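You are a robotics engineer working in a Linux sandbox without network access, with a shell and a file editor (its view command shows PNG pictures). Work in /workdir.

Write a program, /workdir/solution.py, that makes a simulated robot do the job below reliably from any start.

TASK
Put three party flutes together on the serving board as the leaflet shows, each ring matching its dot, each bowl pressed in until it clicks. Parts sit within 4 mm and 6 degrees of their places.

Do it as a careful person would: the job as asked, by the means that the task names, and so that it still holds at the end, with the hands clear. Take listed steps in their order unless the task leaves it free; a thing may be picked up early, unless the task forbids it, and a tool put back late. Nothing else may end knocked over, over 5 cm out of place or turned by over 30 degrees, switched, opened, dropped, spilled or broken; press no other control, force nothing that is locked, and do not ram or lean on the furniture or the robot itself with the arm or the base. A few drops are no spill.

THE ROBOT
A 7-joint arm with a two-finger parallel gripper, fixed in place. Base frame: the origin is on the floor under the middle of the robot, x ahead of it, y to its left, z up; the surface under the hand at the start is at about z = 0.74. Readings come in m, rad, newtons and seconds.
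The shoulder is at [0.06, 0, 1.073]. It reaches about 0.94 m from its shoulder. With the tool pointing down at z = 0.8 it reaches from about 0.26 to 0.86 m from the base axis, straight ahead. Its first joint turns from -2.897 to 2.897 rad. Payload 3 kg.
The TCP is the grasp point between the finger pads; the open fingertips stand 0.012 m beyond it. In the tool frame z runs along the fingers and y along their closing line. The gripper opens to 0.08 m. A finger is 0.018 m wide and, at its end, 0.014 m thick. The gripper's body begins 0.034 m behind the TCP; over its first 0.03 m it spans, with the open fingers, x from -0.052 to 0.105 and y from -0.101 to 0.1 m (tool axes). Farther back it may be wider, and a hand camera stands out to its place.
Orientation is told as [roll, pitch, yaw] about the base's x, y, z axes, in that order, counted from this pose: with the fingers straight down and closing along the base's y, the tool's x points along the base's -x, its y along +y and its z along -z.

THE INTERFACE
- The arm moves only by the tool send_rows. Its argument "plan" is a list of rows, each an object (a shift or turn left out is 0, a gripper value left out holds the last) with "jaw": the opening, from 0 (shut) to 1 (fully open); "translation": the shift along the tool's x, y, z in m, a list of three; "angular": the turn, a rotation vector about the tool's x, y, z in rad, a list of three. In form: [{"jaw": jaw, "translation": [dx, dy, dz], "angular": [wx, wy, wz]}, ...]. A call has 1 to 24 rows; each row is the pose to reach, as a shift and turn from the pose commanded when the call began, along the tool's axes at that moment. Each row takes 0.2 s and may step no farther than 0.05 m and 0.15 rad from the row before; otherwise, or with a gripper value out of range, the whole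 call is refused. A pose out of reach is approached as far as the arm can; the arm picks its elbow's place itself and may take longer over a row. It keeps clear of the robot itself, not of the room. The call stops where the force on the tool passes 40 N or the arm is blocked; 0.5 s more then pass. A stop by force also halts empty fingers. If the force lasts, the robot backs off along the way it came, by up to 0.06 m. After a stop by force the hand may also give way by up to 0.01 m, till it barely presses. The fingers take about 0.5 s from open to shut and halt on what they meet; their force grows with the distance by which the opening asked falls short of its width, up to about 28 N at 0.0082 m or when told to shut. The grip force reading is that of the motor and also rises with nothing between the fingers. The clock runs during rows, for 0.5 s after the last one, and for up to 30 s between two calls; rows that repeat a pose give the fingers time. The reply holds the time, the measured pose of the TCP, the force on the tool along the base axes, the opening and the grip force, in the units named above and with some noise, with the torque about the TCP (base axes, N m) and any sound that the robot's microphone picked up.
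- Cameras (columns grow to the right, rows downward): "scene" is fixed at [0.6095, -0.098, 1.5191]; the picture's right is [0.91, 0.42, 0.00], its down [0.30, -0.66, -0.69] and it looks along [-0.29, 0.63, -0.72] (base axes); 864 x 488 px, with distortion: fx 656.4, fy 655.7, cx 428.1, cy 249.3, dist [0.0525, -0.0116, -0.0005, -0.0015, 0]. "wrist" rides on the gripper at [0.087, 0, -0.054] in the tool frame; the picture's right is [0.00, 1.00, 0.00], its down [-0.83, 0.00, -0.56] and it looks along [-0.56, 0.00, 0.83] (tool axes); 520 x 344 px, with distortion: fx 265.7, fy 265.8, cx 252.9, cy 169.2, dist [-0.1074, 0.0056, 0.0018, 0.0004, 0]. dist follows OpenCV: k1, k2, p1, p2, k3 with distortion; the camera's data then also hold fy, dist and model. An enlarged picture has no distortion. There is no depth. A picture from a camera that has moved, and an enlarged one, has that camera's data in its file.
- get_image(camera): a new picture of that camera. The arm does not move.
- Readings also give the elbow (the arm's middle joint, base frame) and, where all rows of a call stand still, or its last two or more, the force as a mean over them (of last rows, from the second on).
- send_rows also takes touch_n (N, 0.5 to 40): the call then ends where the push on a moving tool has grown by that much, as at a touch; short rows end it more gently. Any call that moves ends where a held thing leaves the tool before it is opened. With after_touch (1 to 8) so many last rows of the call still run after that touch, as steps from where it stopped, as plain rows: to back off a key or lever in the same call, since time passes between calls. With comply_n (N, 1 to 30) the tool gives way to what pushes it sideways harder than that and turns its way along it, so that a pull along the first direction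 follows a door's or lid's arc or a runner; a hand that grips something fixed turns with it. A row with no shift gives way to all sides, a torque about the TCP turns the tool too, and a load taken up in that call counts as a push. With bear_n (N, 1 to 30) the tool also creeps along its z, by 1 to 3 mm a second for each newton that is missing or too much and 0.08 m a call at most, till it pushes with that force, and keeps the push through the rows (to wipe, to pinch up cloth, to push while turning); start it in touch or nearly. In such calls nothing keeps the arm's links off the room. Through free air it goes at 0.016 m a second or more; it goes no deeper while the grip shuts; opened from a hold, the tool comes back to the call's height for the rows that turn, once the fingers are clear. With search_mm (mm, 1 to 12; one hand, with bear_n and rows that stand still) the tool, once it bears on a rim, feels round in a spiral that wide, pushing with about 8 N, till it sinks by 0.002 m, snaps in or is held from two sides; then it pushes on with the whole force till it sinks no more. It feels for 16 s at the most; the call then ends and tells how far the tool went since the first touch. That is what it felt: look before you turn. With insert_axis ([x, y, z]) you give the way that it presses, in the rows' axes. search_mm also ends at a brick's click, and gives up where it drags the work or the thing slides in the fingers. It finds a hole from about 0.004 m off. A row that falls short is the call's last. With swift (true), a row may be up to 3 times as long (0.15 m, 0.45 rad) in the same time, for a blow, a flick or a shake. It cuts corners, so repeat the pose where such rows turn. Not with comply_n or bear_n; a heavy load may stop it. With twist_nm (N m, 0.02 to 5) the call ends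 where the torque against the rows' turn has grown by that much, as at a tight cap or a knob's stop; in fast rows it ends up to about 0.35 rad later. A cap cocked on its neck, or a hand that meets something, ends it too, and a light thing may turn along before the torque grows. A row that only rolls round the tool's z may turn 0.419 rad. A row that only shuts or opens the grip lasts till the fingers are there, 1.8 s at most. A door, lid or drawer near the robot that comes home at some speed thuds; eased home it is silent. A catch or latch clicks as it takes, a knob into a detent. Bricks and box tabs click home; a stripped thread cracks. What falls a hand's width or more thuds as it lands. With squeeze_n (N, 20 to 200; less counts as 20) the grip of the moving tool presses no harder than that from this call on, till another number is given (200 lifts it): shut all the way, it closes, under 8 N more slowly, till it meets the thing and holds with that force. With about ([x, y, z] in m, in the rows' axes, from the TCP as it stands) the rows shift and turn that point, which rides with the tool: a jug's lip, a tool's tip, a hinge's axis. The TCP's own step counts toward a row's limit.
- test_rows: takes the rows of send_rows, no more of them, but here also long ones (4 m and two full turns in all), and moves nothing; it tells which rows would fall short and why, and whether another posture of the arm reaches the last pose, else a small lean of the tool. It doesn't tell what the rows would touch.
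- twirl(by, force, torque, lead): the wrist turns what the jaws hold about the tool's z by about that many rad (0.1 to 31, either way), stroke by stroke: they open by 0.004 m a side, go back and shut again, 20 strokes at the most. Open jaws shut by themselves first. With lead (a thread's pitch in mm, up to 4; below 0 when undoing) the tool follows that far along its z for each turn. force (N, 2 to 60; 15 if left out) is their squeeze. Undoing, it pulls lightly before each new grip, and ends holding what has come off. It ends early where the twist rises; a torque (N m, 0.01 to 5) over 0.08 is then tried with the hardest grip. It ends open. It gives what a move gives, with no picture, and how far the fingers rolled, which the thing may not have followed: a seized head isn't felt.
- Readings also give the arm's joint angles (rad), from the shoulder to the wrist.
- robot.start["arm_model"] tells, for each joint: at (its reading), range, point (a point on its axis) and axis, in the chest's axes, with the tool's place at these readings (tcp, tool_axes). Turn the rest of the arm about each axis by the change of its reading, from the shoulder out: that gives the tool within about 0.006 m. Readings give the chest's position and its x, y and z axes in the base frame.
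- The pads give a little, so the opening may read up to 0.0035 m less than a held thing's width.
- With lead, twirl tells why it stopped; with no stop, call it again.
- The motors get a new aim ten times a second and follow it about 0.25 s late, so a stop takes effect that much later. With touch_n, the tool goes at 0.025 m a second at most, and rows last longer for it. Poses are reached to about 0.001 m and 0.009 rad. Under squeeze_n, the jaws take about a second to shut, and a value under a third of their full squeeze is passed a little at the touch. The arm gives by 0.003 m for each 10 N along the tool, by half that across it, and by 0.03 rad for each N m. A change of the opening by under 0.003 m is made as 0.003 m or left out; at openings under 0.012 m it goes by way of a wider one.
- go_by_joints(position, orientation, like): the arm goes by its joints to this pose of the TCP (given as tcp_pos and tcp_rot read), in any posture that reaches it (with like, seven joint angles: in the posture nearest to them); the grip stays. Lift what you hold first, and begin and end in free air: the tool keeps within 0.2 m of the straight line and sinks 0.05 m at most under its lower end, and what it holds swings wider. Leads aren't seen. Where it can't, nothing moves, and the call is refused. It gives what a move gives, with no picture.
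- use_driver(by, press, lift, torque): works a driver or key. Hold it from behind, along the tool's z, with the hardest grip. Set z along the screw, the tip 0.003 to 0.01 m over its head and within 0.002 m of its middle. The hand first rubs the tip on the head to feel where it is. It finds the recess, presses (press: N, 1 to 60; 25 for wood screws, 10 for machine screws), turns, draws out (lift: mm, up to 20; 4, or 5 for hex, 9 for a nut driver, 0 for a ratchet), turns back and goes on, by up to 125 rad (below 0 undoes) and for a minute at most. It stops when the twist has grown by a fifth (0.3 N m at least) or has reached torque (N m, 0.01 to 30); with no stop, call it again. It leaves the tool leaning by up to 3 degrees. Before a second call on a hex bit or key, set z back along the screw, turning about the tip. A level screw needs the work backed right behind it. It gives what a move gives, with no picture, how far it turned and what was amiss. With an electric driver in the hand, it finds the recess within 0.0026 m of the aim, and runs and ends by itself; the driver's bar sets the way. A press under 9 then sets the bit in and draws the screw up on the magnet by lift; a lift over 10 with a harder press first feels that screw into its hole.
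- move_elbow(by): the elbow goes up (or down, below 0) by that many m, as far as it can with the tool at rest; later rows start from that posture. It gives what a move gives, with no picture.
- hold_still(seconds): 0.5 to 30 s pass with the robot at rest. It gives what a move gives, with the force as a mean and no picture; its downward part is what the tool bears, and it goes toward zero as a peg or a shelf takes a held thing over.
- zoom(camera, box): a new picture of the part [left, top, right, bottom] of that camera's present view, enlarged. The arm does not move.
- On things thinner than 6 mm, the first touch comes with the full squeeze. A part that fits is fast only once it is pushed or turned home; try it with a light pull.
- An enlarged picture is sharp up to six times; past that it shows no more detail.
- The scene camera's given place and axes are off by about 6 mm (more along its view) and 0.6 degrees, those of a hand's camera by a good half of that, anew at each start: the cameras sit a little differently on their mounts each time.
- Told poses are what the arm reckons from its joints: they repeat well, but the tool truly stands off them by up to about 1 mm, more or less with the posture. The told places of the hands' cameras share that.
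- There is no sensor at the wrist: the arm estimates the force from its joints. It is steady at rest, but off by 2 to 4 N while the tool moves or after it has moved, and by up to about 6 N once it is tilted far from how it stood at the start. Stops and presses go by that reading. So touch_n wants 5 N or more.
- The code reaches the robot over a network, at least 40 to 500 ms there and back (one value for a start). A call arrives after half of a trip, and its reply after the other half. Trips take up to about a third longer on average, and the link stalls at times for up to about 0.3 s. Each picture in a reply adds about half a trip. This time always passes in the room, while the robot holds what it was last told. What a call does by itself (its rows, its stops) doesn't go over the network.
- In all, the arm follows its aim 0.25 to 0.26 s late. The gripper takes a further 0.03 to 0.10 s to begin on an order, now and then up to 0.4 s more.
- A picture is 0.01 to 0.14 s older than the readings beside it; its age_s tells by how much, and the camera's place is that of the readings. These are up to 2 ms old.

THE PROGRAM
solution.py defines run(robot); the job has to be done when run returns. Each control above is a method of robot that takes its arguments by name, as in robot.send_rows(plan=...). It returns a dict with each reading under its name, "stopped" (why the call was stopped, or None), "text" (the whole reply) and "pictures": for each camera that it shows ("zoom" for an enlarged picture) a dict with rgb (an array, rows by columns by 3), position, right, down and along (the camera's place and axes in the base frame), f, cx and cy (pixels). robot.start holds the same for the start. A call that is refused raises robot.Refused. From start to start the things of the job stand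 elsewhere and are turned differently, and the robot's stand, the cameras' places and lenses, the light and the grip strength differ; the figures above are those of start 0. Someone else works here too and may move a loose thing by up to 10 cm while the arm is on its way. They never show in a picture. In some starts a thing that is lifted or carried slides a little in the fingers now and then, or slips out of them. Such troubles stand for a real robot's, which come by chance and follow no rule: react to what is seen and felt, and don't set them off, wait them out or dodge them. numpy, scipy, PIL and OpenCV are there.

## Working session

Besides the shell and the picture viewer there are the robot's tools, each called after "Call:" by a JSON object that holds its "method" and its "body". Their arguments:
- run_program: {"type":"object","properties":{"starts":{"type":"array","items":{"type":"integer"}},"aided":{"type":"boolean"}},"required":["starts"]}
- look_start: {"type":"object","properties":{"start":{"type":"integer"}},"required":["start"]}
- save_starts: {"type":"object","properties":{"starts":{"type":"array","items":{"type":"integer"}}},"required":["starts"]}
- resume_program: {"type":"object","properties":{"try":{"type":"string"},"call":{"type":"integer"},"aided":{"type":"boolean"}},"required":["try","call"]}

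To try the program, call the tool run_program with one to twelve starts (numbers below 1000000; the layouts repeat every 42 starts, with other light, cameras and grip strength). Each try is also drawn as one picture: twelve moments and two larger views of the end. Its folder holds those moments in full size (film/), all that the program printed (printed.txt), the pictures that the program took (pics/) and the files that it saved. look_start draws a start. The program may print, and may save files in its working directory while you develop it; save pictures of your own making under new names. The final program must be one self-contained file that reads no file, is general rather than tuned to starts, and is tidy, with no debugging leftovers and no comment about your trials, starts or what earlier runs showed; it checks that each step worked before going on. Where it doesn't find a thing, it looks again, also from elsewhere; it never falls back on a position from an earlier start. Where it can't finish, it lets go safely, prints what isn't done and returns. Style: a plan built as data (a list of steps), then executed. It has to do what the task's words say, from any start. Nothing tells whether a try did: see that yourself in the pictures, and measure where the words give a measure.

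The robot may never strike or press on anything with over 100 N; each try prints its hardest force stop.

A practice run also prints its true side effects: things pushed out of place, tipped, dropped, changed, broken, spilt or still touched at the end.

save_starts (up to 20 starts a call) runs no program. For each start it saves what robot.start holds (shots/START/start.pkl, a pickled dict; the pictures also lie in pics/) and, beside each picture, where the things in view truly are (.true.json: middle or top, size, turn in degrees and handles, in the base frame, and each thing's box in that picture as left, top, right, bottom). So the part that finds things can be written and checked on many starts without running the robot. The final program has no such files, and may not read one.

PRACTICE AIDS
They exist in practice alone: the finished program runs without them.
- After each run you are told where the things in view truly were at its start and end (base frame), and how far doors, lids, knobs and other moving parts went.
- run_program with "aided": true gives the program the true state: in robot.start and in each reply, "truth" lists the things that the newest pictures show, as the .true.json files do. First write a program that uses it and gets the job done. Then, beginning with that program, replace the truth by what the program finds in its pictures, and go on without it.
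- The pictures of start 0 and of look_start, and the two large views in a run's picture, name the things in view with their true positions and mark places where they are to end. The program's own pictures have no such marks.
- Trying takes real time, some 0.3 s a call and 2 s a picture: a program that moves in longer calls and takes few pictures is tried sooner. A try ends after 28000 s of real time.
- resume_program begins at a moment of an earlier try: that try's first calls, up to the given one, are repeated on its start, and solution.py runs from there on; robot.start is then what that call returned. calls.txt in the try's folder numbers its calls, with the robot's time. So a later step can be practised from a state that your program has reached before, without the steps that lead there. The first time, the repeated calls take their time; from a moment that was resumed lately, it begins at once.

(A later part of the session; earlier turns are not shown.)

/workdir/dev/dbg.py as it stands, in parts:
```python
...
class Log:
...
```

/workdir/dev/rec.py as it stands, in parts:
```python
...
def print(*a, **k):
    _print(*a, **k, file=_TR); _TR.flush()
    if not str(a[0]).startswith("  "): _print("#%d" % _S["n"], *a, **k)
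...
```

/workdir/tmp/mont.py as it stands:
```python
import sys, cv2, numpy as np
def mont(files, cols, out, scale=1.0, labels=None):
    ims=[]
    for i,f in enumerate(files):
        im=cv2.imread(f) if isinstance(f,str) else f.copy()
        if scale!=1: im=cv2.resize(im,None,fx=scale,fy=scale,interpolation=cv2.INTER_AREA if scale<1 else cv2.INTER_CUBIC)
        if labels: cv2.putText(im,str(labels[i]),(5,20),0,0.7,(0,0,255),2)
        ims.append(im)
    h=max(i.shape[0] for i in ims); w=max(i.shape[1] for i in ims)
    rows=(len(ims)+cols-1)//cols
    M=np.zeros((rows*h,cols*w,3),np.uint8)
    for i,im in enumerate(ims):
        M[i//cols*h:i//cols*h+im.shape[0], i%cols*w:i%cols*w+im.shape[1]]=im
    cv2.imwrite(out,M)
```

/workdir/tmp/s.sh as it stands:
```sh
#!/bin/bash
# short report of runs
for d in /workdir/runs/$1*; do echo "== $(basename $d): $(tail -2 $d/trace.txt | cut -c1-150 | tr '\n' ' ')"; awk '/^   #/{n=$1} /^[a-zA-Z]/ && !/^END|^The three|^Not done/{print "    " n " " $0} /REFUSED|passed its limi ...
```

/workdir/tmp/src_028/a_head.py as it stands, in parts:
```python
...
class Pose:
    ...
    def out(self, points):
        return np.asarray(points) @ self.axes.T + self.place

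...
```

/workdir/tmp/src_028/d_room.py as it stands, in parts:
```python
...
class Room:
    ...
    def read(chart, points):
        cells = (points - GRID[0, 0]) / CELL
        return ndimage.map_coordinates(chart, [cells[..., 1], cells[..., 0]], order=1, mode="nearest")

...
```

```bash
cd /workdir && sed -n 1,340p src/g_job.py
```

```text
# ---------------------------------------------------------------- the job

SIDE_GRIP_HEIGHT = 0.055                   # leaves the hand clear of the table and, upside down, of the board
TRIES, MOST_STOPS = 8, 4

# Where to feel for a hole, ahead and aside of where it should be, in units of the play that it leaves.
PECKS = [(0, 0)] + [radius * heading(first + sixth * np.pi / 3)[:2]
                    for radius, first in ((1, 0), (2, 0), (1.73, np.pi / 6)) for sixth in (0, 3, 1, 4, 2, 5)]
PLAY = {"foot": 0.0017, "ring": 0.0025, "bowl": 0.0025}


def grip_on(part, height, lean, ahead=0.002):
    """The part in the tool frame, with this height of its axis between the pads."""
    axis = np.array([np.sin(lean), 0, -np.cos(lean)])
    return replace(part, base=ahead * UP - height * axis, axis=axis)


def grips(part, makeshift):
    """The ways to hold a part, each with its cost. A makeshift grip only serves to stand it up elsewhere."""
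    leans, slants = (0, 0.25, -0.25, 0.5, -0.45, 0.8, 1.05), (0, 0.2, -0.2, 0.4, -0.4, 0.7, -0.7)
    if not makeshift:
        if part.kind == "bowl":
            return [(0.0, grip_on(part, SIDE_GRIP_HEIGHT, np.pi / 2))]
        heights = [0.023 if part.kind == "foot" else 0.002 + 0.01 * np.cos(lean) + 0.009 * abs(np.sin(lean))
                   for lean in leans]
        return [(abs(lean), grip_on(part, height, lean)) for height, lean in zip(heights, leans)]
    if part.kind == "foot":
        return [(abs(slant), grip_on(part, 0.021, side * 1.3 + slant, 0.0065)) for side in (-1, 1) for slant in slants]
    if part.kind == "ring":
        return [(abs(slant), grip_on(part, part.shape.waist, 1.4 + slant)) for slant in slants]
    if part.standing:
        return [(abs(lean), grip_on(part, 0.138, lean)) for lean in leans]
    return [(abs(slant), grip_on(part, height, np.pi / 2 + slant))
            for height in (0.03, 0.07, 0.118) for slant in slants]


def opening_for(grip):
    by_stem = grip.kind == "foot" or np.linalg.norm(grip.base) > 0.1
    return 0.04 if by_stem else 0.05 if grip.kind == "ring" else OPEN


def sideways(grip):
    return grip.kind == "bowl" and grip.axis[0] > 0.95 and abs(grip.base[0] + SIDE_GRIP_HEIGHT) < 0.025


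def stand_off(pose, grip):
    """The pose before a grasp from which the wrist camera shows the whole part."""
    return pose.shifted(pose.axes @ [0.025 if sideways(grip) else 0, 0, -0.055])


def visit(grip, pose, hover):
    """The poses for setting a part down: over its seat, nearly in it, and away from it."""
    level = sideways(grip)
    away = [pose.shifted(rise * UP - 0.06 * pose.axes[:, 2]) for rise in ((0.01, 0.1) if level else (0,))]
    return [pose.shifted((hover + 0.012) * UP), pose.shifted((0.002 if level else 0) * UP)] + away


class Job:
    """The steps of the job."""

    def __init__(self, robot):
        self.hand = Hand(robot)
        self.mishaps = Setback, robot.Refused, ValueError, cv2.error     # the last two where a fit breaks down
        pictures = robot.start["pictures"]
        scene = self.hand.view_of(pictures["scene"], "scene") if "scene" in pictures else self.hand.look("scene")
        self.room = Room(scene)
        board = find_board(scene, self.room.table + Board.SIZE[2])
        if board:
            self.room.centre = (self.room.centre + board.frame.place) / 2
        self.clicked = set()
        self.lost = []                     # sorts of which the last search left some missing
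        self.shunned = []                  # postures that the arm failed to reach
        self.inspected = None              # what stood on the board when it was last looked over
        self.board_known = False

    # ---- getting about

    def planner(self, opening):
        return Planner(self.hand.arm, self.room, self.hand.joints, opening, self.hand.held)

    def plan(self, options, opening=None):
        opening = self.hand.opening + 0.016 if self.hand.held else opening or OPEN
        return self.planner(opening).best(options, self.shunned)

    def rise_to(self, level):
        hand = self.hand
        hand.send([hand.arm.tool(joints) for joints in self.planner(hand.opening).climb(hand.joints, level)[1:]])

    def cross(self, route):
        """Go up and across to over the end of a route."""
        self.hand.go(route.rise)
        if not route.by_joints:
            self.hand.go(route.crossing, None if self.hand.held else OPEN)
        elif not self.hand.swing(route.crossing):
            self.shunned = self.shunned[-2:] + self.hand.arm.follow(route.crossing[-1], route.descent)[-1:]
            raise Setback("the arm did not reach its posture")

    def descend(self, route, opening=None):
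        """Come down at the end of a route, slowly where the hand is low, and come to rest."""
        hand = self.hand
        high = [pose for pose in route.descent
                if hand_balls(pose, hand.opening, hand.held)[:, 2].min() > self.room.table + 0.06]
        hand.go(high + (high[-1:] or [hand.aim]), opening)
        hand.creep(route.descent[len(high):])

    def look_at(self, point, aside=0.0, elevation=1.25, distance=0.4):
        """A wrist picture of a point from about this direction, or None where the arm finds no such place."""
        options = [Option(abs(yaw) + 2 * abs(tilt) + 5 * abs(step),
                          [sight(point, bearing(point) + aside + yaw, elevation + tilt, distance + step)])
                   for yaw in (0, -0.3, 0.3, -0.7, 0.7) for tilt in (0, -0.2, 0.2, -0.4)
                   for step in (0, -0.05, 0.05, 0.1, 0.17)]
        route = self.plan(options)
        if route is None:
            return None
        self.cross(route)
        self.descend(route, None if self.hand.held else OPEN)
        return self.hand.look()

    # ---- finding things

    def sweep(self):
        """Wrist pictures of the table: the middle of the work first, then farther out and from other sides."""
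        middle = bearing(self.room.centre)
        side = 1 if bearing(self.hand.pose.place) > middle else -1
        for angle, reach, aside in ((0.5, 0.66, 0), (0, 0.66, 0), (-0.5, 0.66, 0), (-0.3, 0.75, -0.8),
                                    (-0.3, 0.75, 0.8), (0.3, 0.75, 0.8), (0.3, 0.75, -0.8),
                                    (0.95, 0.7, 0), (0, 0.45, 0), (-0.95, 0.7, 0)):
            view = self.look_at(reach * heading(middle + side * angle) + self.room.table * UP, aside, 1.3, 0.5)
            if view:
                yield view

    def survey(self):
        """Find the board and the parts, map the free table and put the cameras' told places right."""
        room, views = self.room, []
        for view in self.sweep():
            views.append(view)
            room.board = room.board or find_board(view, room.table + Board.SIZE[2])
            room.observe(view)
            room.chart(view)
            if len(views) >= 3 and room.board and not room.missing(None):
                break
        if not room.board:
            raise Setback("the serving board was not found")
        room.measure_room()
        self.calibrate_wrist(views)
        self.calibrate_scene()
        self.board_known = True
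        for view in views:
            view.remount(self.hand.mounts["wrist"])
            room.observe(view)
        room.observe(self.hand.look("scene"), fixed=True)
        for view in views:
            room.chart(view)
        room.measure_room()

    def calibrate_wrist(self, overviews):
        """Fit the wrist camera's mount, the board and the table's height to views of the dots from near and far."""
        room, views, boards = self.room, [], []
        for aside, elevation, distance in ((-1.3, 1.1, 0.36), (0, 0.95, 0.2), (1.4, 1.35, 0.22), (2.8, 1.0, 0.22)):
            view = self.look_at(room.board.frame.place, aside, elevation, distance)
            board = view and find_board(view, room.table + Board.SIZE[2])
            if view:
                room.observe(view)
                room.chart(view)
            if board:
                if boards and np.linalg.norm(board.frame.place - boards[-1].frame.place) > 0.025:
                    room.board = board
                    raise Setback("the board moved")
                room.board = board
                views.append(view)
                boards.append(board)
        if len(views) < 2:
            raise Setback("the board's dots were not seen from enough sides")
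        sightings = [(view, find_board(view, room.table + Board.SIZE[2])) for view in overviews]
        views += [view for view, board in sightings
                  if board and np.linalg.norm(board.frame.place - room.board.frame.place) < 0.025][:3]

        def build(values):
            self.hand.mounts["wrist"] = values[:6] * [0.004, 0.004, 0.007, 0.007, 0.007, 0.01]
            for view in views:
                view.remount(self.hand.mounts["wrist"])
            return boards[0].nudged(values[6:9] * [0.01, 0.01, 0.0002], 0.1 * values[9])

        board = build(adjust(views, lambda values: build(values).dots, 10, (0.02, 0.01, 0.004, 0.002)))
        if np.mean([view.support(dot) for view in views for dot in board.dots]) < 0.75:
            self.hand.mounts["wrist"] = np.zeros(6)
            raise Setback("the views of the board do not agree")
        room.board, room.table = board, board.frame.place[2] - Board.SIZE[2]

    def calibrate_scene(self):
        """Turn the scene camera's told axes so that it shows the things where the wrist camera found them."""
        room, view = self.room, self.hand.look("scene")
        margin, votes = 24, 0
        for colour in TINTS:
            expected = view.cover([thing for thing in room.loose + room.board.dots if thing.colour == colour])
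            seen = np.pad(view.mask(colour), margin).astype(np.float32)
            votes = votes + cv2.matchTemplate(seen, expected.astype(np.float32), cv2.TM_CCORR) / (expected.sum() + 50)
        right, down = (np.array(cv2.minMaxLoc(votes)[3]) - margin) / view.focal
        rough = self.hand.mounts["scene"] + [0, 0, 0, down, -right, 0]

        def build(values):
            self.hand.mounts["scene"] = rough + values * 0.003
            view.remount(self.hand.mounts["scene"])
            return room.loose + room.board.dots

        build(adjust([view], build, 6, (0.006, 0.003)))

    def inspect_board(self):
        """Look at the board from over its dots: where it lies now, and whether all that was put on it still is."""
        room = self.room
        over_dots = bearing(room.board.frame.axes[:, 1]) - bearing(room.board.frame.place)
        near = (self.look_at(room.board.frame.place, over_dots + aside, 1.3, 0.36) for aside in (0, 1.2, -1.2))
        for view in itertools.chain(filter(None, near), self.sweep()):
            boards = filter(None, [fit_board([view], room.board), find_board(view, room.table + Board.SIZE[2])])
            board = next((board for board in boards if board.colours == room.board.colours
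                          and np.median([view.support(dot) for dot in board.dots]) > 0.6), None)
            if not board:
                continue
            moved = np.linalg.norm(board.corners() - room.board.corners(), axis=1).max()
            room.board = board if moved > 0.003 else room.board
            if moved > 0.12:
                return self.inspect_board()
            for step in itertools.product(("bowl", "ring", "foot"), COLOURS):
                verdict = self.sits(view, step)
                if verdict is not None:
                    room.seated = room.seated | {step} if verdict else room.seated - {step}
            self.clicked &= room.seated
            room.observe(view, self.hand.load)
            room.measure_room()
            self.board_known, self.inspected = True, set(room.seated)
            return
        raise Setback("the serving board was not found")

    def sits(self, view, step):
        """True where a view shows a part in its place, False where it shows the place empty, else None."""
        seat = self.room.board.seat(*step)
        before = [thing for thing in self.room.seats + self.room.loose + [self.hand.load]
                  if thing and view.depth(thing.middle) < view.depth(seat.middle) - 0.002]
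        whole = view.cover([seat])
        shown = (whole & ~view.hidden & ~view.cover(before, 0.001)) > 0
        if not shown.sum() > 0.3 * whole.sum() > 20:
            return None
        if view.mask(seat.colour)[shown].mean() < 0.15:
            return False
        seen = fit([view], seat, STANDING) if seat.kind == "ring" else match(view, seat, SEATED)[0]
        return True if seen.agrees_with(seat) and view.support(seen) > 0.3 else None

    def examine(self, sort, place):
        """Find a part that may lie anyhow near a place, from two sides."""
        room, views, rays = self.room, [], []
        known = room.loose + room.seats + room.board.dots
        for aside in (0.9, -0.9, 0.0):
            view = self.look_at(place, aside, 1.05, 0.3) if len(views) < 2 else None
            pixels = list(room.suspects(view, sort, known)) if view else []
            if pixels:
                views.append(view)
                rays.append(unit(view.rays(min(pixels, key=lambda p: np.linalg.norm(p - view.project(place))))))
        if len(views) < 2:
            return None
        across = [np.eye(3) - np.outer(ray, ray) for ray in rays]
        middle = np.linalg.pinv(sum(across)) @ sum(a @ view.camera.place for a, view in zip(across, views))
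        axes = [UP, -UP] + [np.cos(rise) * heading(angle) + np.sin(rise) * UP
                            for rise in (-0.6, 0, 0.5, 1.0) for angle in full_circle(20)]
        guesses = [Thing(*sort, middle - SHAPES[sort[0]].waist * axis, axis) for axis in axes]

        def overlap(thing):
            return sum((2.0 * view.mask(thing.colour)[view.cover([thing]) > view.hidden] - 1).sum() for view in views)

        def support(thing):
            return np.mean([view.support(thing) for view in views])

        fits = [fit(views, guess, ANYHOW, reaches=(0.02, 0.01, 0.005, 0.002))
                for guess in sorted(guesses, key=overlap)[-6:]]
        thing = max(filter(room.bears, fits), key=lambda thing: support(thing) + 0.02 * thing.axis[2], default=None)
        if thing is None:
            return None
        if thing.kind == "ring" and thing.axis[2] < 0:
            thing = replace(thing, base=thing.at(thing.shape.length), axis=-thing.axis)
        resting = room.at_rest(thing)
        resting = fit(views, resting, STANDING if resting.standing else LYING)
        if support(resting) > support(thing) - 0.12 and room.bears(resting, 0.002):
            thing = resting
        return thing if support(thing) > 0.45 else None

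    def search(self, sorts):
        """Look for missing parts: first around the hand, then all over the table."""
        room, tried = self.room, []
        below = np.r_[self.hand.pose.place[:2], room.table]
        for view in itertools.chain(filter(None, [self.look_at(below, 0, 1.3, 0.45)]), self.sweep()):
            room.observe(view)
            for sort in sorts:
                pixels = room.suspects(view, sort, room.loose + room.seats + room.board.dots)
                for place in [view.on_level(pixel, room.table + 0.02) for pixel in pixels]:
                    fresh = all(other != sort or np.linalg.norm(place - spot) > 0.04 for other, spot in tried)
                    if fresh and sort in room.missing(None) and room.read(room.to_clutter, place[None]) > -0.01:
                        tried.append((sort, place))
                        thing = self.examine(sort, place)
                        if thing:
                            room.enter(thing)
            if not set(sorts) & set(room.missing(None)):
                break
        else:
            room.mistaken.clear()
        room.measure_room()

    def watch(self, wrist=True):
        """Take note of anything that has been moved; tell whether there is."""
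        room, scene = self.room, self.hand.look("scene")
        changed = room.observe(scene, self.hand.load, fixed=True)
        if room.gone(scene, room.board.dots, fixed=True):
            room.in_scene -= set(room.board.dots)
            self.board_known = False
            raise Setback("the board seems to have moved")
        if wrist:
            changed |= room.observe(self.hand.look(), self.hand.load)
        return changed

    # ---- picking up and putting down

    def fitness(self, grip, seat, absent=()):
        """What it will cost to put a part that is held like this onto its seat, once the absent things are gone."""
        room = copy(self.room)
        room.loose = [thing for thing in room.loose if thing not in absent]
        planner = Planner(self.hand.arm, room, self.hand.joints, opening_for(grip) - 0.005, grip)
        options = [Option(0.0, visit(grip, pose, 0.02)) for pose in all_round(grip, seat, 16)]
        return next((min(cost, 6) for cost, _, _ in planner.ranked(options)), 6)

    def obstacles(self, seat):
        """The fewest loose bowls that have to go so that the hand gets at a seat with ease."""
        def cost(absent):
            return min(self.fitness(grip, seat, absent) for _, grip in grips(seat, makeshift=False))

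        bowls, now = [thing for thing in self.room.loose if thing.kind == "bowl"], cost(())
        groups = [list(group) for count in (1, 2, 3) for group in itertools.combinations(bowls, count)]
        return next((group for group in groups if now > 3 and cost(group) < now - 1.5), [])

    def pick(self, parts, ways):
        """Take up the handiest of these parts in one of these ways; tell whether any could be got at."""
        hand, room = self.hand, self.room
        options = [Option(cost + 0.4 * (1 + pose.axes[2, 2]), [stand_off(pose, grip), pose], part, grip)
```

```bash
cd /workdir && sed -n 341,660p src/g_job.py
```

```text
                   for part in parts for cost, grip in ways
                   for pose in all_round(grip, part, 48 if sideways(grip) else 24)]
        opening = max(opening_for(grip) for _, grip in ways)
        route = self.plan(options, opening)
        if route is None:
            return False
        part, grip = route.option.part, route.option.grip
        self.cross(route)
        if self.watch():
            raise Setback("something has been moved")
        room.forget(part)
        self.descend(route, opening)
        view = hand.look()
        seen = fit([view], part, STANDING if part.axis[2] == 1 else LYING)
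        room.remember(seen)
        if view.support(seen) < 0.5:
            room.forget(seen)
            if (view.presence(part) or 0) > 0.5:
                room.mistaken.append(part)
            raise Setback(f"the {part.kind} is not as it was seen")
        if np.linalg.norm(seen.middle - part.middle) > 0.008:
            raise Setback(f"the {part.kind} is not where it was seen")
        part, _ = match(view, seen, NEARBY)
        goal = holding(grip, part, route.option.poses[-1].axes)
        hand.creep(hand.aim.line_to(goal.shifted(0.002 * UP), 0.02))
        hand.settle(goal, within=0.0007)
        hand.grip(0.0)
        room.forget(seen)
        if hand.opening < 0.006:
            raise Setback(f"the fingers missed the {part.kind}")
        hand.hold(part)
        return True

    def fetch(self, seat):
        """Take up a part for this seat, first one that has strayed or stands in the way."""
        room = self.room
        if room.missing(None) not in ([], self.lost) or not room.parts(seat.sort):
            seated = set(room.seated)
            self.search(room.missing(None))
            self.lost = room.missing(None)
            if room.seated != seated:
                raise Setback("a part has turned up in its place")
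        parts = room.parts(seat.sort)
        if not parts:
            self.board_known = False
            raise Setback(f"no {seat.colour} {seat.kind} was found")
        obstacles = self.obstacles(seat)
        if obstacles and seat.kind != "bowl" and self.make_room(obstacles):
            raise Setback("a part had to be put elsewhere first")
        urgent = [part for part in parts
                  if part in obstacles or room.board.distance(part.base) < 0.005 or not part.standing]
        ways = grips(seat, makeshift=False)
        ways = [(cost + (len(ways) > 1 and self.fitness(grip, seat)), grip) for cost, grip in ways]
        for group in filter(None, (urgent, [part for part in parts if part not in urgent])):
            if self.pick(group, ways):
                return
            if self.make_room(group):
                raise Setback("a part had to be put elsewhere first")
        for part in parts:
            room.forget(part)
        room.mistaken += parts
        raise Setback(f"the {seat.kind} cannot be got at")

    def make_room(self, parts):
        """Stand one of these parts, or a neighbour that is in the way, on a free spot; tell whether that was done."""
        gaps = {thing: min(np.linalg.norm(thing.base - part.base) for part in parts)
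                for thing in self.room.loose if thing.kind == "bowl" or not thing.standing}
        for thing in sorted((thing for thing in gaps if gaps[thing] < 0.16), key=gaps.get):
            for _, ways in itertools.groupby(grips(thing, makeshift=True), lambda way: opening_for(way[1])):
                if self.pick([thing], list(ways)):
                    self.put_aside()
                    return True
        return False

    def check_grip(self):
        """See how the part sits in the fingers now: it may have slid along, or even swung round."""
        hand = self.hand
        view, load, across = hand.look(), hand.load, hand.pose.axes[:, 1]
        frame = Pose(hand.pose.place, np.column_stack([np.cross(across, load.axis), across, load.axis]))
        (slid, fair), (swung, better) = (match(view, load, freedom, frame) for freedom in (SLID[load.kind], SWUNG))
        seen = swung if better > (1.18 if load.kind == "bowl" else 1.4) * fair else slid
        tinted = view.mask(seen.colour, lax=True)[view.cover([seen]) > view.hidden]
        if not seen.agrees_with(load) and view.support(seen) + tinted.sum() / max(tinted.size, 1) < 0.75:
            self.lay_down()
            raise Setback(f"the {load.kind} was not seen to sit well in the fingers")
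        hand.hold(seen)

    def carry(self, seats, hover):
        """Bring the held part over the handiest of these seats, given with their costs; return that seat."""
        hand = self.hand
        for _ in range(3):
            route = self.plan([Option(cost, visit(hand.held, pose, hover), seat) for cost, seat in seats
                               for pose in all_round(hand.held, seat, 16 if cost else 48)])
            if route is None:
                return None
            self.cross(route)
            if self.watch(wrist=False):
                continue
            self.descend(route)
            self.check_grip()
            seat = route.option.part
            poses = visit(hand.held, holding(hand.held, seat, hand.pose.axes), hover)
            if self.planner(hand.opening + 0.016).cost_of(hand.joints, poses) < np.inf:
                self.line_up(seat, hover)
                return seat
        return None

    def line_up(self, seat, hover):
        """Hold the part exactly over a nearby seat."""
        hand = self.hand
        pose = holding(hand.held, seat, hand.pose.axes)
        hand.settle(pose.shifted(hover * UP), hand.held.at(seat.shape.length if seat.axis[2] < -0.9 else 0))

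    def lower(self, seat, beyond):
        """Lower the held part onto its seat till it touches; return how far above the seat it ends."""
        hand = self.hand
        hand.shift((seat.base[2] - hand.load.base[2] - beyond) * UP, 0.003, touch_n=TOUCH)
        return hand.load.base[2] - seat.base[2]

    def let_go(self):
        """Open the fingers, once more if a bowl clings to one, and draw back to where the part can be seen."""
        hand = self.hand
        part, level = hand.load, sideways(hand.held)
        hand.release()
        for _ in range(3 if level else 0):
            if abs(hand.pose.into(fit([hand.look()], part, STANDING).middle)[1]) < 0.0035:
                break
            self.board_known = False
            hand.grip(0.0)
            hand.release()
        hand.shift(-0.06 * hand.pose.axes[:, 2] + (0.01 if level else 0) * UP, 0.02)

    def put_aside(self):
        """Put the held part on a free spot: upright, else lying or at a slant from which it falls upright."""
        hand, room, seats = self.hand, self.room, []
        slants, drop = ((np.pi / 2,), 0.0) if hand.held.kind == "bowl" else ((0.5, 0.8, 1.0), 0.01)
        leanings = [(0, 0)] + list(itertools.product(slants, full_circle(8)))
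        for (rank, spot), (slant, angle) in itertools.product(enumerate(room.free_spots(hand.pose.place)), leanings):
            seat = replace(hand.held, base=spot, axis=turn(slant * heading(angle)) @ UP)
            shift = np.r_[(spot - seat.middle)[:2], room.table + drop - np.vstack(seat.surface(24))[:, 2].min()]
            seats.append((0.2 * rank + 5 * slant, replace(seat, base=spot + shift)))
        seat = self.carry(seats, 0.006)
        if not seat:
            return self.lay_down()
        self.lower(seat, drop + 0.012)
        self.let_go()
        room.remember(room.at_rest(seat))

    def lay_down(self):
        """Put the held part on a free spot by touch alone, however it sits in the fingers."""
        self.board_known = False
        self.rise_to(LOW_LEVELS[-1])
        spots = self.room.free_spots(self.hand.pose.place)
        route = self.plan([Option(0.2 * rank, [Pose(spot + height * UP, turn(yaw * UP) @ FINGERS_DOWN)
                                               for height in (0.15, 0.025)])
                           for rank, spot in enumerate(spots) for yaw in full_circle(16)])
        if route is None:
            raise Setback(f"there is no place to put the {self.hand.held.kind} down")
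        self.cross(route)
        self.descend(route)
        self.unload()

    def unload(self):
        """Lower the held part till it touches whatever is below, and let go."""
        hand = self.hand
        hand.shift((self.room.table + 0.014 - hand.pose.place[2]) * UP, 0.002, touch_n=TOUCH)
        hand.release()
        hand.shift(-0.06 * hand.pose.axes[:, 2], 0.02)

    # ---- assembling

    def insert(self, step):
        """Put the held part into its place, and try again close by where it lands on an edge."""
        hand, (kind, _) = self.hand, step
        seat = self.room.board.seat(*step)
        depth = {"foot": Board.RECESS_DEPTH, "ring": SHAPES["foot"].length - RING_REST, "bowl": PIN_LENGTH}[kind]
        hover = depth + 0.005
        for count, (ahead, aside) in enumerate(PECKS if self.carry([(0, seat)], hover) else ()):
            across = hand.pose.axes[:, 1]
            offset = PLAY[kind] * (ahead * np.cross(across, UP) + aside * across)
            if count:
                self.line_up(replace(seat, base=seat.base + offset), hover)
            hand.sounds.clear()
            height = self.lower(seat, 0.0 if kind == "ring" else 0.001)
            if kind == "ring" and 0.004 < height < depth - 0.004:          # over the foot's neck, but not yet down
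                height = self.lower(seat, 0.0)
            if height > max(0.5 * depth, depth - 0.007):
                hand.shift(0.006 * UP)
            elif kind != "bowl" or self.press_in(step):
                return
            else:
                hand.shift(hover * UP)
                break
        self.put_aside()
        self.board_known = False
        raise Setback(f"the {kind} did not go into its place")

    def press(self, step, travel):
        """Push down in small steps till a click is heard, then ease off; return the greatest force."""
        hand = self.hand
        floor, forces = hand.pose.place[2] - travel, [hand.force[2]]
        while not hand.sounds and forces[-1] < HARDEST_PRESS and hand.pose.place[2] > floor and len(forces) < 15:
            hand.shift(-0.0015 * UP)
            forces.append(hand.force[2])
        if any(word in sound for sound in hand.sounds for word in ("snap", "click")):
            self.clicked.add(step)
        hand.shift(max(hand.pose.place[2] - hand.aim.place[2], 0) * UP)
        return max(forces)

    def press_in(self, step):
        """Press the held bowl in; tell whether it clicked, or at least stands in the foot and may be let go."""
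        hand, seat = self.hand, self.room.board.seat(*step)
        force = self.press(step, hand.load.base[2] - seat.base[2] + 0.005)
        if step in self.clicked:
            return True
        self.board_known = False
        self.check_grip()
        aside = hand.load.at(seat.shape.length) - seat.at(seat.shape.length)
        return force > KNOCK and np.linalg.norm(aside[:2]) < 0.0045

    def fit_part(self, kind, colour):
        """Put a foot, a ring or a bowl in its place at the dot of this colour."""
        hand, room, step = self.hand, self.room, (kind, colour)
        seat = room.board.seat(*step)
        if hand.held and (hand.held.sort != seat.sort or kind == "bowl" and not sideways(hand.held)):
            self.put_aside()
        if not hand.held:
            self.fetch(seat)
        self.insert(step)
        room.seated.add(step)
        self.let_go()
        if not self.sits(hand.look(), step):
            room.seated.discard(step)
            self.board_known = False
            raise Setback(f"the {kind} was not seen in its place")

    def press_home(self, colour):
        """Press a bowl that has not clicked yet by its rim, from above."""
        hand, room, step = self.hand, self.room, ("bowl", colour)
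        rim = room.board.seat(*step).base
        opening = 2 * SHAPES["bowl"].radius - 0.017
        route = self.plan([Option(0.0, [Pose(rim + 0.024 * UP, turn(yaw * UP) @ FINGERS_DOWN)])
                           for yaw in full_circle(24)], opening)
        if route is None:
            raise Setback("the bowl's rim cannot be got at")
        self.cross(route)
        self.descend(route, opening)
        hand.settle(route.option.poses[0])
        hand.sounds.clear()
        hand.shift(-0.016 * UP, 0.002, touch_n=TOUCH)
        self.press(step, 0.008)
        hand.shift(0.04 * UP)
        if step not in self.clicked:
            self.board_known = False
            raise Setback("the bowl did not click")

    def stand_clear(self):
        """Put down what is still held, on a free spot or else right below, and lift the hand clear of everything."""
        for put_down in (self.put_aside, self.unload):
            with suppress(*self.mishaps):
                if self.hand.held:
                    put_down()
        with suppress(*self.mishaps):
            self.rise_to(HIGH_LEVELS[1])


@dataclass(frozen=True)
class Step:
    """A line of the plan: what to do, how to tell that it is done, and the flute that it belongs to."""
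    name: str
    do: Callable
    done: Callable
    flute: str = None


def build_plan(job):
    room = job.room
    first, _, last = (np.linalg.norm(dot.base[:2]) for dot in room.board.dots)
    order = room.board.colours[::1 if first > last else -1]        # from the far end to the near one
    plan = [Step("look the board over", job.inspect_board, lambda: job.board_known)]
    for kind, colour in itertools.product(("foot", "ring", "bowl"), order):
        step = (kind, colour)
        plan.append(Step(f"put the {kind} at the {colour} dot", partial(job.fit_part, *step),
                         lambda step=step: step in room.seated, colour))
        if kind == "bowl":
            plan.append(Step(f"press the bowl at the {colour} dot till it clicks", partial(job.press_home, colour),
                             lambda step=step: step in job.clicked, colour))
    return plan + [Step("look the flutes over", job.inspect_board, lambda: job.inspected == room.seated)]


def execute(job, plan):
    """Work on the first step that is not done, passing over a flute that keeps failing; return the steps left."""
    setbacks, fewest = Counter(), len(plan)
    while True:
        left = [step for step in plan if not step.done()]
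        if len(left) < fewest:
            setbacks, fewest = Counter(), len(left)
        hopeless = {step.flute for step in left if setbacks[step] >= TRIES}
        step = next((step for step in left if step.flute not in hopeless), None)
        if step is None or None in hopeless or job.hand.stops >= MOST_STOPS:
            return left
        try:
            step.do()
        except job.mishaps as reason:
            setbacks[step] += 1
            print(f"{step.name}: {reason}")


def run(robot):
    job = Job(robot)
    left = execute(job, [Step("find the board and the parts", job.survey, lambda: job.board_known)])
    if not left:
        left = execute(job, build_plan(job))
    job.stand_clear()
    print("Not done: " + "; ".join(step.name for step in left) if left else "The three flutes are put together.")
```

```bash
cd /workdir && cat dev/dbg.py dev/data.py dev/rec.py tmp/sub.py; tmp/s.sh 031
```

```text
import sys,pickle,json,glob,time,os
sys.path.insert(0,'/workdir/tmp')
from mont import mont
exec(compile(''.join(open(f).read() for f in sorted(glob.glob('/workdir/src/*.py'))),'sol','exec'))
np.set_printoptions(precision=4,suppress=True,linewidth=200)
def pose_of(r): return Pose(np.array(r['tcp_pos']),Rotation.from_euler('xyz',r['tcp_rot']).as_matrix()@FINGERS_DOWN)
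def mkview(P,mount,pose,w):
    v=View(P,mount); v.hide([pose.out(list(itertools.product(*b))) for b in hand_boxes(w)],[]); return v
def draw(v,things,up=1):
    im=(np.clip(v.rgb,0,1)[...,::-1]*255).astype(np.uint8); im[v.hidden>0]//=2
    im=cv2.resize(im,None,fx=up,fy=up,interpolation=cv2.INTER_CUBIC)
    for t in things:
        for p in v.rim(t,300)[0]: cv2.circle(im,tuple(np.round((p+.5)*up-.5).clip(-9999,9999).astype(int).tolist()),0,(255,0,0),-1)
        for p in v.edges(t,0.003)[0]: cv2.circle(im,tuple(np.round((p+.5)*up-.5).astype(int).tolist()),0 if up<2 else 1,(0,255,0),-1)
    return im
class Log:
    def __init__(s,run):
        s.dir=sorted(glob.glob(f'/workdir/runs/{run}'))[-1]; s.L=pickle.load(open(s.dir+'/log.pkl','rb'))
        class R: start=s.L[0][1]
        s.R=R; s.views={e[1]:e for e in s.L if e[0]=='view'}; s.calls={e[1]:e for e in s.L if e[0]=='call'}
    def hand(s,n):
        _,_,cam,P,st=s.views[n]; h=Hand(s.R); h.pose=h.aim=Pose(*st['pose']); h.joints=st['joints']; h.opening=st['opening']; h.mounts=st['mounts']
        if st['room'] and st['room']['held']: h.held=Thing(*st['room']['held'])
        return h
    def view(s,n):
        _,_,cam,P,st=s.views[n]; P=dict(P,rgb=cv2.imdecode(P['rgb'],1)); return s.hand(n).view_of(P,cam)
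    def room(s,n):
        st=s.views[n][4]['room']; r=Room(s.view(min(k for k in s.views if s.views[k][2]=='scene')))
        r.loose=[Thing(*t) for t in st['loose']]; r.seated=st['seated']; r.table=st['table']; r.centre=st['centre']
        r.board=st['board'] and Board(Pose(*st['board'][:2]),st['board'][2]); r.bare=np.unpackbits(st['bare'])[:r.bare.size].reshape(r.bare.shape)>0
        r.measure_room(); return r
    def truth(s,n): return s.views[n][4]['truth']
def mapim(room):
    im=np.zeros((*room.bare.shape,3),np.uint8); im[room.to_clutter>0]=(90,60,60); im[room.bare]=150
    for x in room.loose: cv2.circle(im,tuple(((x.base[:2]+1.3)/CELL).round().astype(int).tolist()),2,{'foot':(0,200,255),'ring':(255,0,0),'bowl':(0,0,255)}[x.kind],-1)
    if room.board: paint(im,hull((room.board.corners()[:,:2]+1.3)/CELL),(255,255,255))
    return cv2.resize(im[::-1][:220,70:],None,fx=2,fy=2,interpolation=cv2.INTER_NEAREST)
# cases with truth from aided runs
exec(open('/workdir/dev/dbg.py').read())
NAME={'bowl':'flute bowl','foot':'flute foot','ring':'marker ring'}
def true_near(L,n,kind,place,lim=0.1):
    for m in (n,n+1,n-1,n+2):
        if m not in L.calls: continue
        c=[x for x in (L.calls[m][4].get('truth') or []) if NAME[kind] in x['name']]
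        if c:
            x=min(c,key=lambda x:np.linalg.norm(np.array(x['centre'])-place))
            if np.linalg.norm(np.array(x['centre'])-place)<lim: return np.array(x['centre']),x['tilt']
def picks(L):
    """(pre-grasp view, post-grasp view)"""
    ks=[k for k in sorted(L.views) if k in L.calls]; out=[]
    for a,b in zip(ks,ks[1:]):
        sa,sb=L.views[a][4]['room'],L.views[b][4]['room']
        if sa and not sa['held'] and sb['held'] and L.views[a][2]=='wrist': out.append((a,b))
    return out
def inhand(L):
    return [k for k in sorted(L.views) if k in L.calls and L.views[k][2]=='wrist' and L.views[k][4]['room']['held'] and L.calls[k][2]=='get_image']
RUNS15=['015_start%d'%s for s in (33,27,19,30,3,11)]+['016_start%d'%s for s in (3,7,9,27,30)]
def circ(t,h,r,n=90):
    a=square_to(t.axis); an=full_circle(n)
    return t.at(h)+r*(np.outer(np.cos(an),a)+np.outer(np.sin(an),np.cross(t.axis,a)))
def bgr(v,g=1.0): return (np.clip(v.rgb*g,0,1)[...,::-1]*255).astype(np.uint8).copy()


# ================= development recorder (never part of the final program)
import pickle as _pk, time as _time, traceback as _tb
np.set_printoptions(precision=4, suppress=True, linewidth=200)
_TR = open("trace.txt", "w"); _print = print
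def print(*a, **k):
    _print(*a, **k, file=_TR); _TR.flush()
    if not str(a[0]).startswith("  "): _print("#%d" % _S["n"], *a, **k)
_LOG = []; _S = {"n": 0, "clock": 0, "job": None, "truth": None}
class _Robot:
    def __init__(self, robot):
        self._r = robot; self.start = robot.start; self.Refused = robot.Refused
        _LOG.append(("start", {k: v for k, v in robot.start.items() if k != "pictures"}))
    def __getattr__(self, name):
        f = getattr(self._r, name)
        def call(**kw):
            _S["n"] += 1
            try:
                r = f(**kw)
            except self.Refused as e:
                print("   REFUSED", name, e); raise
            _S["clock"] = r.get("clock", _S["clock"])
            if r.get("truth"): _S["truth"] = r["truth"]
            if r.get("stopped") or r.get("heard"):
                print("      #%d stop=%s heard=%s F=%s" % (_S["n"], r.get("stopped"), r.get("heard"), r.get("ft_force")))
            _LOG.append(("call", _S["n"], name, {k: v for k, v in kw.items() if k != "plan"}, {k: v for k, v in r.items() if k != "pictures"}))
            return r
        return call
def _fmt(a):
    if isinstance(a, Thing): return "%s/%s@%s^%s" % (a.kind, a.colour, a.base.round(4), a.axis.round(3))
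    if isinstance(a, list) and a and isinstance(a[0], Thing): return "[%d %s]" % (len(a), a[0].kind)
    if isinstance(a, list) and a and isinstance(a[0], tuple) and isinstance(a[0][1], Thing): return "[%d %s]" % (len(a), a[0][1].kind)
    if isinstance(a, list) and len(a) > 4: return "[%d]" % len(a)
    if isinstance(a, Route): return "Route(joints=%s n=%d rise=%d z=%s)" % (a.by_joints, len(a.crossing), len(a.rise), a.option.poses[0].axes[:, 2].round(2))
    if isinstance(a, View): return "view"
    if isinstance(a, float): return "%.4f" % a
    return str(a)
def _wrap(cls, name, after=None):
    f = getattr(cls, name)
    def g(self, *a, **k):
        t = _time.process_time(); n = _S["n"]
        try:
            r = f(self, *a, **k)
        except Setback:
            print("   #%d-%d t=%.0f %s(%s) RAISED" % (n, _S["n"], _S["clock"], name, ", ".join(map(_fmt, a)))); raise
        print("   #%d-%d t=%.0f cpu=%.1f %s(%s) -> %s %s" % (n, _S["n"], _S["clock"], _time.process_time() - t, name, ", ".join(map(_fmt, a)), _fmt(r), after(self) if after else ""))
        return r
    setattr(cls, name, g)
def _plain(t): return t and (t.kind, t.colour, t.base.copy(), t.axis.copy())
def _state():
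    j = _S["job"]
    if j is None or not hasattr(j, "room"): return None
    r = j.room
    return dict(loose=[_plain(t) for t in r.loose], held=_plain(j.hand.held), seated=set(r.seated), table=r.table,
                board=r.board and (r.board.frame.place, r.board.frame.axes, r.board.colours), centre=r.centre, bare=np.packbits(r.bare))
_view_of = Hand.view_of
def _rec_view(self, picture, camera):
    P = dict(picture); P["rgb"] = cv2.imencode(".png", np.asarray(P["rgb"], np.uint8))[1]
    _LOG.append(("view", _S["n"], camera, P, dict(pose=(self.pose.place, self.pose.axes), joints=self.joints, opening=self.opening,
                 mounts={k: v.copy() for k, v in self.mounts.items()}, room=_state(), truth=_S["truth"])))
    return _view_of(self, picture, camera)
Hand.view_of = _rec_view
_init = Job.__init__
def _job_init(self, robot): _S["job"] = self; _init(self, robot)
Job.__init__ = _job_init
_loose = lambda j: "\n" + "\n".join("        " + _fmt(t) for t in j.room.loose)
_brd = lambda j: "board %s %.2f %s" % (j.room.board.frame.place, np.degrees(bearing(j.room.board.frame.axes[:, 0])), j.room.board.colours)
for _n, _a in dict(survey=_loose, calibrate_wrist=lambda j: "%s %s" % (j.hand.mounts["wrist"], _brd(j)), calibrate_scene=lambda j: j.hand.mounts["scene"],
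                   inspect_board=_brd, examine=None, sits=None, search=_loose, plan=None, watch=None, pick=lambda j: "w=%.4f q=%s" % (j.hand.opening, j.hand.joints.round(2)),
                   check_grip=lambda j: _fmt(j.hand.held), carry=lambda j: "q=%s" % j.hand.joints.round(2), lower=lambda j: j.hand.force, press=lambda j: j.hand.force,
                   put_aside=None, fit_part=None, press_home=None, stand_clear=None).items():
    if hasattr(Job, _n): _wrap(Job, _n, _a)
_run = run
def run(robot):
    try:
        _run(_Robot(robot))
    except Exception:
        print(_tb.format_exc())
    print("END calls=%d clock=%.0f cpu=%.0f" % (_S["n"], _S["clock"], _time.process_time()))
    _pk.dump(_LOG, open("log.pkl", "wb"))
_ex = execute
def execute(job, plan):
    def guard(f):
        def g():
            try: f()
            except (ValueError, cv2.error): print(_tb.format_exc()); raise
        return g
    return _ex(job, [replace(s, do=guard(s.do)) for s in plan])
def sub(f,a,b):
    import glob
    f=glob.glob(f'/workdir/src/{f}*.py')[0]
    s=open(f).read(); assert s.count(a)==1,(f,a,s.count(a)); open(f,'w').write(s.replace(a,b))
def between(f,a,z,b):
    import glob
    f=glob.glob(f'/workdir/src/{f}*.py')[0]
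    s=open(f).read(); assert s.count(a)==1,(f,a,s.count(a)); i=s.index(a); j=s.index(z,i+1); open(f,'w').write(s[:i]+b+s[j:])
== 031_start122: The three flutes are put together. END calls=348 clock=661 cpu=67 
      #114 stop=stopped in row 6: the held thing left the tool; the commanded pose is now the measured one heard=thud F=[0.5, 1.0, -1.4]
    #102-114 put the ring at the red dot: the ring left the fingers
    #139-152 put the ring at the teal dot: the ring left the fingers
    #152-154 put the ring at the teal dot: the arm was stopped on its way
   #228-242 t=460 cpu=1.9 put_aside() -> None 
    #210-242 put the bowl at the red dot: the bowl did not go into its place
== 031_start123: The three flutes are put together. END calls=283 clock=479 cpu=59 
== 031_start124: The three flutes are put together. END calls=272 clock=423 cpu=53 
== 031_start125: The three flutes are put together. END calls=353 clock=562 cpu=64 
    #26-37 put the foot at the red dot: the foot left the fingers
== 031_start126: Not done: find the board and the parts END calls=0 clock=0 cpu=819 
    #0-0 find the board and the parts: the serving board was not found
    #0-0 find the board and the parts: the serving board was not found
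    #0-0 find the board and the parts: the serving board was not found
    #0-0 find the board and the parts: the serving board was not found
    #0-0 find the board and the parts: the serving board was not found
    #0-0 find the board and the parts: the serving board was not found
    #0-0 find the board and the parts: the serving board was not found
    #0-0 find the board and the parts: the serving board was not found
== 031_start127: Not done: put the bowl at the purple dot; press the bowl at the purple dot till it clicks; put the bowl at the teal dot; press the bowl at the teal do END calls=1246 clock=1774 cpu=229 
    #138-145 put the ring at the red dot: the ring is not as it was seen
   #183-195 t=330 cpu=1.4 put_aside() -> None 
    #171-195 put the bowl at the purple dot: a part had to be put elsewhere first
   #205-218 t=360 cpu=1.4 put_aside() -> None 
    #195-218 put the bowl at the purple dot: a part had to be put elsewhere first
   #227-239 t=389 cpu=1.5 put_aside() -> None 
    #218-239 put the bowl at the purple dot: a part had to be put elsewhere first
   #248-261 t=419 cpu=1.6 put_aside() -> None 
    #239-261 put the bowl at the purple dot: a part had to be put elsewhere first
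   #272-283 t=450 cpu=1.6 put_aside() -> None 
    #261-283 put the bowl at the purple dot: a part had to be put elsewhere first
   #292-303 t=477 cpu=1.5 put_aside() -> None 
== 031_start128: Not done: put the bowl at the red dot; press the bowl at the red dot till it clicks END calls=459 clock=725 cpu=122 
    #176-202 put the bowl at the purple dot: the bowl left the fingers
      #204 stop=None heard=thud, thud F=[-0.7, 0.8, 1.9]
    #288-288 put the bowl at the red dot: the bowl cannot be got at
    #288-300 put the bowl at the red dot: the bowl cannot be got at
    #300-311 put the bowl at the red dot: the bowl cannot be got at
    #311-322 put the bowl at the red dot: the bowl cannot be got at
    #322-333 put the bowl at the red dot: the bowl cannot be got at
    #333-344 put the bowl at the red dot: the bowl cannot be got at
    #344-355 put the bowl at the red dot: the bowl cannot be got at
    #355-366 put the bowl at the red dot: the bowl cannot be got at
    #371-381 put the bowl at the red dot: the bowl cannot be got at
    #381-392 put the bowl at the red dot: the bowl cannot be got at
== 031_start129: The three flutes are put together. END calls=380 clock=696 cpu=88 
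    #33-45 put the foot at the red dot: the foot left the fingers
    #69-83 put the foot at the teal dot: the foot left the fingers
    #83-97 put the foot at the teal dot: the foot left the fingers
      #326 stop=stopped in row 1: the held thing left the tool; the commanded pose is now the measured one heard=thud F=[0.4, 1.3, 0.5]
    #310-326 put the bowl at the purple dot: the bowl left the fingers
== 031_start130: The three flutes are put together. END calls=368 clock=648 cpu=71 
    #59-70 put the foot at the teal dot: the foot left the fingers
    #96-106 put the foot at the purple dot: the foot left the fingers
    #106-108 put the foot at the purple dot: the arm was stopped on its way
    #325-333 put the bowl at the purple dot: the bowl is not where it was seen
== 031_start131: The three flutes are put together. END calls=340 clock=528 cpu=77 
    #54-60 put the foot at the teal dot: the foot is not as it was seen
    #159-171 put the ring at the red dot: the ring left the fingers
   #193-206 t=321 cpu=2.9 put_aside() -> None 
    #171-206 put the ring at the red dot: a part had to be put elsewhere first
    #206-213 put the ring at the red dot: the ring is not where it was seen
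== 031_start132: The three flutes are put together. END calls=265 clock=400 cpu=53 
== 031_start133: The three flutes are put together. END calls=329 clock=545 cpu=67 
   #131-145 t=245 cpu=2.4 put_aside() -> None 
    #122-145 put the ring at the teal dot: a part had to be put elsewhere first
```

```bash
cd /workdir && cat > tmp/t30.py <<'EOF'
exec(open('/workdir/dev/data.py').read())
for run in sys.argv[1:]:
  for d in sorted(glob.glob(f'/workdir/runs/{run}*')):
    L=Log(os.path.basename(d)); out=[]
    prev=None
    for n in sorted(L.calls):
        r=L.calls[n][4]
        if 'gripper_force' in r:
            if prev is not None and prev['gripper_force']<5 and r['gripper_force']>8: out.append('%d:%.1f/%.1f'%(n,r['gripper_force'],1000*r['grip_width']))
            prev=r
    print(os.path.basename(d),' '.join(out[:11]))
EOF
python3 tmp/t30.py 028 031
```

```text
028_start110 34:36.1/16.1 64:35.5/15.5 96:36.0/16.1 121:36.1/29.8 144:35.9/29.5 165:35.6/29.8 192:34.2/43.1 227:35.3/43.4 260:34.9/42.5
028_start111 35:27.8/15.6 59:28.0/15.6 86:28.0/15.6 111:27.8/29.3 135:28.2/30.0 159:28.5/30.0 184:26.8/43.3 219:28.2/44.1 252:27.2/44.1
028_start112 36:29.1/15.9 56:28.7/15.5 76:28.8/15.9 100:29.3/29.6 123:29.2/30.0 148:28.9/30.0 171:28.5/44.0 208:29.1/43.7 241:27.9/43.3
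028_start113 37:30.8/15.8 60:31.1/15.8 84:31.2/15.8 106:30.5/30.1 130:31.0/29.3 153:31.2/29.3 179:31.2/43.7 218:30.8/42.8 253:30.2/43.4
028_start114 35:40.2/16.0 58:39.6/15.5 78:39.8/16.0 109:39.6/29.8 133:40.1/29.8 177:39.9/29.6 204:38.9/42.4 239:39.3/43.0 287:39.5/43.0
028_start115 37:34.9/16.0 70:34.3/15.2 94:35.0/16.0 119:34.7/29.6 139:35.3/29.6 163:35.3/29.6 186:34.4/43.3 219:33.8/43.3 253:33.8/43.3
028_start116 38:36.7/15.6 62:35.9/16.0 85:36.2/16.0 109:36.4/29.6 132:36.7/29.3 156:35.5/29.3 178:35.0/44.1 212:34.3/43.7 250:34.8/43.3
028_start117 36:31.2/16.0 59:31.0/16.0 83:30.9/16.0 97:31.2/15.8 124:30.9/29.3 145:31.0/30.0 168:31.0/30.0 192:30.0/43.2 194:29.5/38.0 227:29.9/43.0 278:30.4/42.8
028_start118 38:32.3/16.1 59:32.2/15.6 83:32.0/15.8 105:32.1/29.9 126:32.1/29.5 150:32.0/29.7 175:30.0/43.1 207:31.8/12.3 237:30.9/43.1 270:30.8/43.3
028_start119 36:29.2/15.9 60:28.9/15.7 84:29.3/15.9 110:28.8/30.0 134:29.4/29.4 159:29.1/30.0 184:28.1/43.7 218:26.5/44.3 251:27.8/43.5
028_start120 35:34.1/15.6 59:34.0/15.9 80:33.6/15.9 102:33.5/30.0 144:34.3/29.4 170:34.1/29.4 192:33.0/43.2 229:33.3/43.8 369:26.5/0.0 372:26.7/0.0 375:26.5/0.0
028_start121 35:30.1/15.8 61:30.2/15.0 84:29.8/16.0 107:30.0/29.5 129:30.1/30.0 152:30.5/29.8 177:29.8/43.1 212:28.7/44.1 244:28.3/43.3
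031_start122 35:35.7/15.6 61:35.7/15.6 87:35.5/15.9 112:35.6/29.8 129:35.8/29.4 149:36.6/29.1 174:36.2/30.0 197:36.2/29.9 221:35.6/43.1 258:35.6/43.5 288:35.5/43.5
031_start123 41:34.6/16.0 64:35.6/15.5 88:34.7/16.0 113:34.7/29.4 133:35.3/29.4 157:34.6/29.8 189:34.2/43.7 221:33.1/44.0 253:34.3/43.7
031_start124 34:36.0/15.7 57:36.1/15.4 79:36.0/15.9 104:36.0/29.7 127:35.4/29.4 150:35.7/29.4 181:35.2/43.2 214:32.0/43.7 245:34.7/43.5
031_start125 35:37.5/15.5 58:38.2/15.2 128:37.8/15.5 149:38.0/15.5 174:37.9/30.0 197:38.2/30.0 222:38.1/30.0 243:37.7/44.8 294:36.2/42.9 328:37.1/42.9
031_start126 
031_start127 35:32.4/15.5 57:32.1/15.5 81:32.5/15.2 105:32.4/30.0 125:31.6/29.2 158:31.9/29.6 183:32.0/12.6 205:31.3/12.6 227:31.9/12.6 248:32.0/12.6 272:31.9/12.6
031_start128 37:43.3/15.8 62:43.3/15.8 86:43.4/15.5 111:43.4/30.0 136:42.9/29.4 163:43.2/30.0 199:41.9/43.6 201:41.9/37.0 231:42.2/42.6 266:42.9/43.6
031_start129 44:36.0/15.6 57:36.3/16.0 81:36.0/15.6 95:35.7/15.6 109:36.0/15.6 135:36.3/15.6 157:36.2/30.0 181:35.9/29.6 205:36.1/29.3 233:35.4/43.3 290:35.4/43.3
031_start130 45:33.0/15.6 68:33.2/15.8 82:32.5/15.8 105:32.5/15.8 107:25.7/0.0 120:33.4/15.6 149:32.9/29.5 173:32.9/29.8 199:33.0/29.5 231:32.9/43.7 304:32.4/43.2
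031_start131 37:29.7/15.3 74:29.7/15.6 94:30.3/16.1 121:30.0/29.9 145:29.6/29.9 169:29.8/29.6 193:30.1/29.4 226:30.6/30.2 250:29.7/44.2 282:29.4/43.7 315:29.0/43.2
031_start132 34:29.0/15.7 56:28.7/16.0 81:29.0/16.0 102:29.5/30.0 126:29.0/29.7 149:28.3/29.4 175:28.4/44.0 206:28.0/44.0 239:28.4/43.7
031_start133 35:39.5/15.9 59:39.3/15.6 84:40.6/15.5 111:40.4/29.9 131:39.6/12.3 158:40.2/29.2 183:39.4/30.0 206:39.2/43.4 250:39.4/43.0 297:39.6/43.4
```

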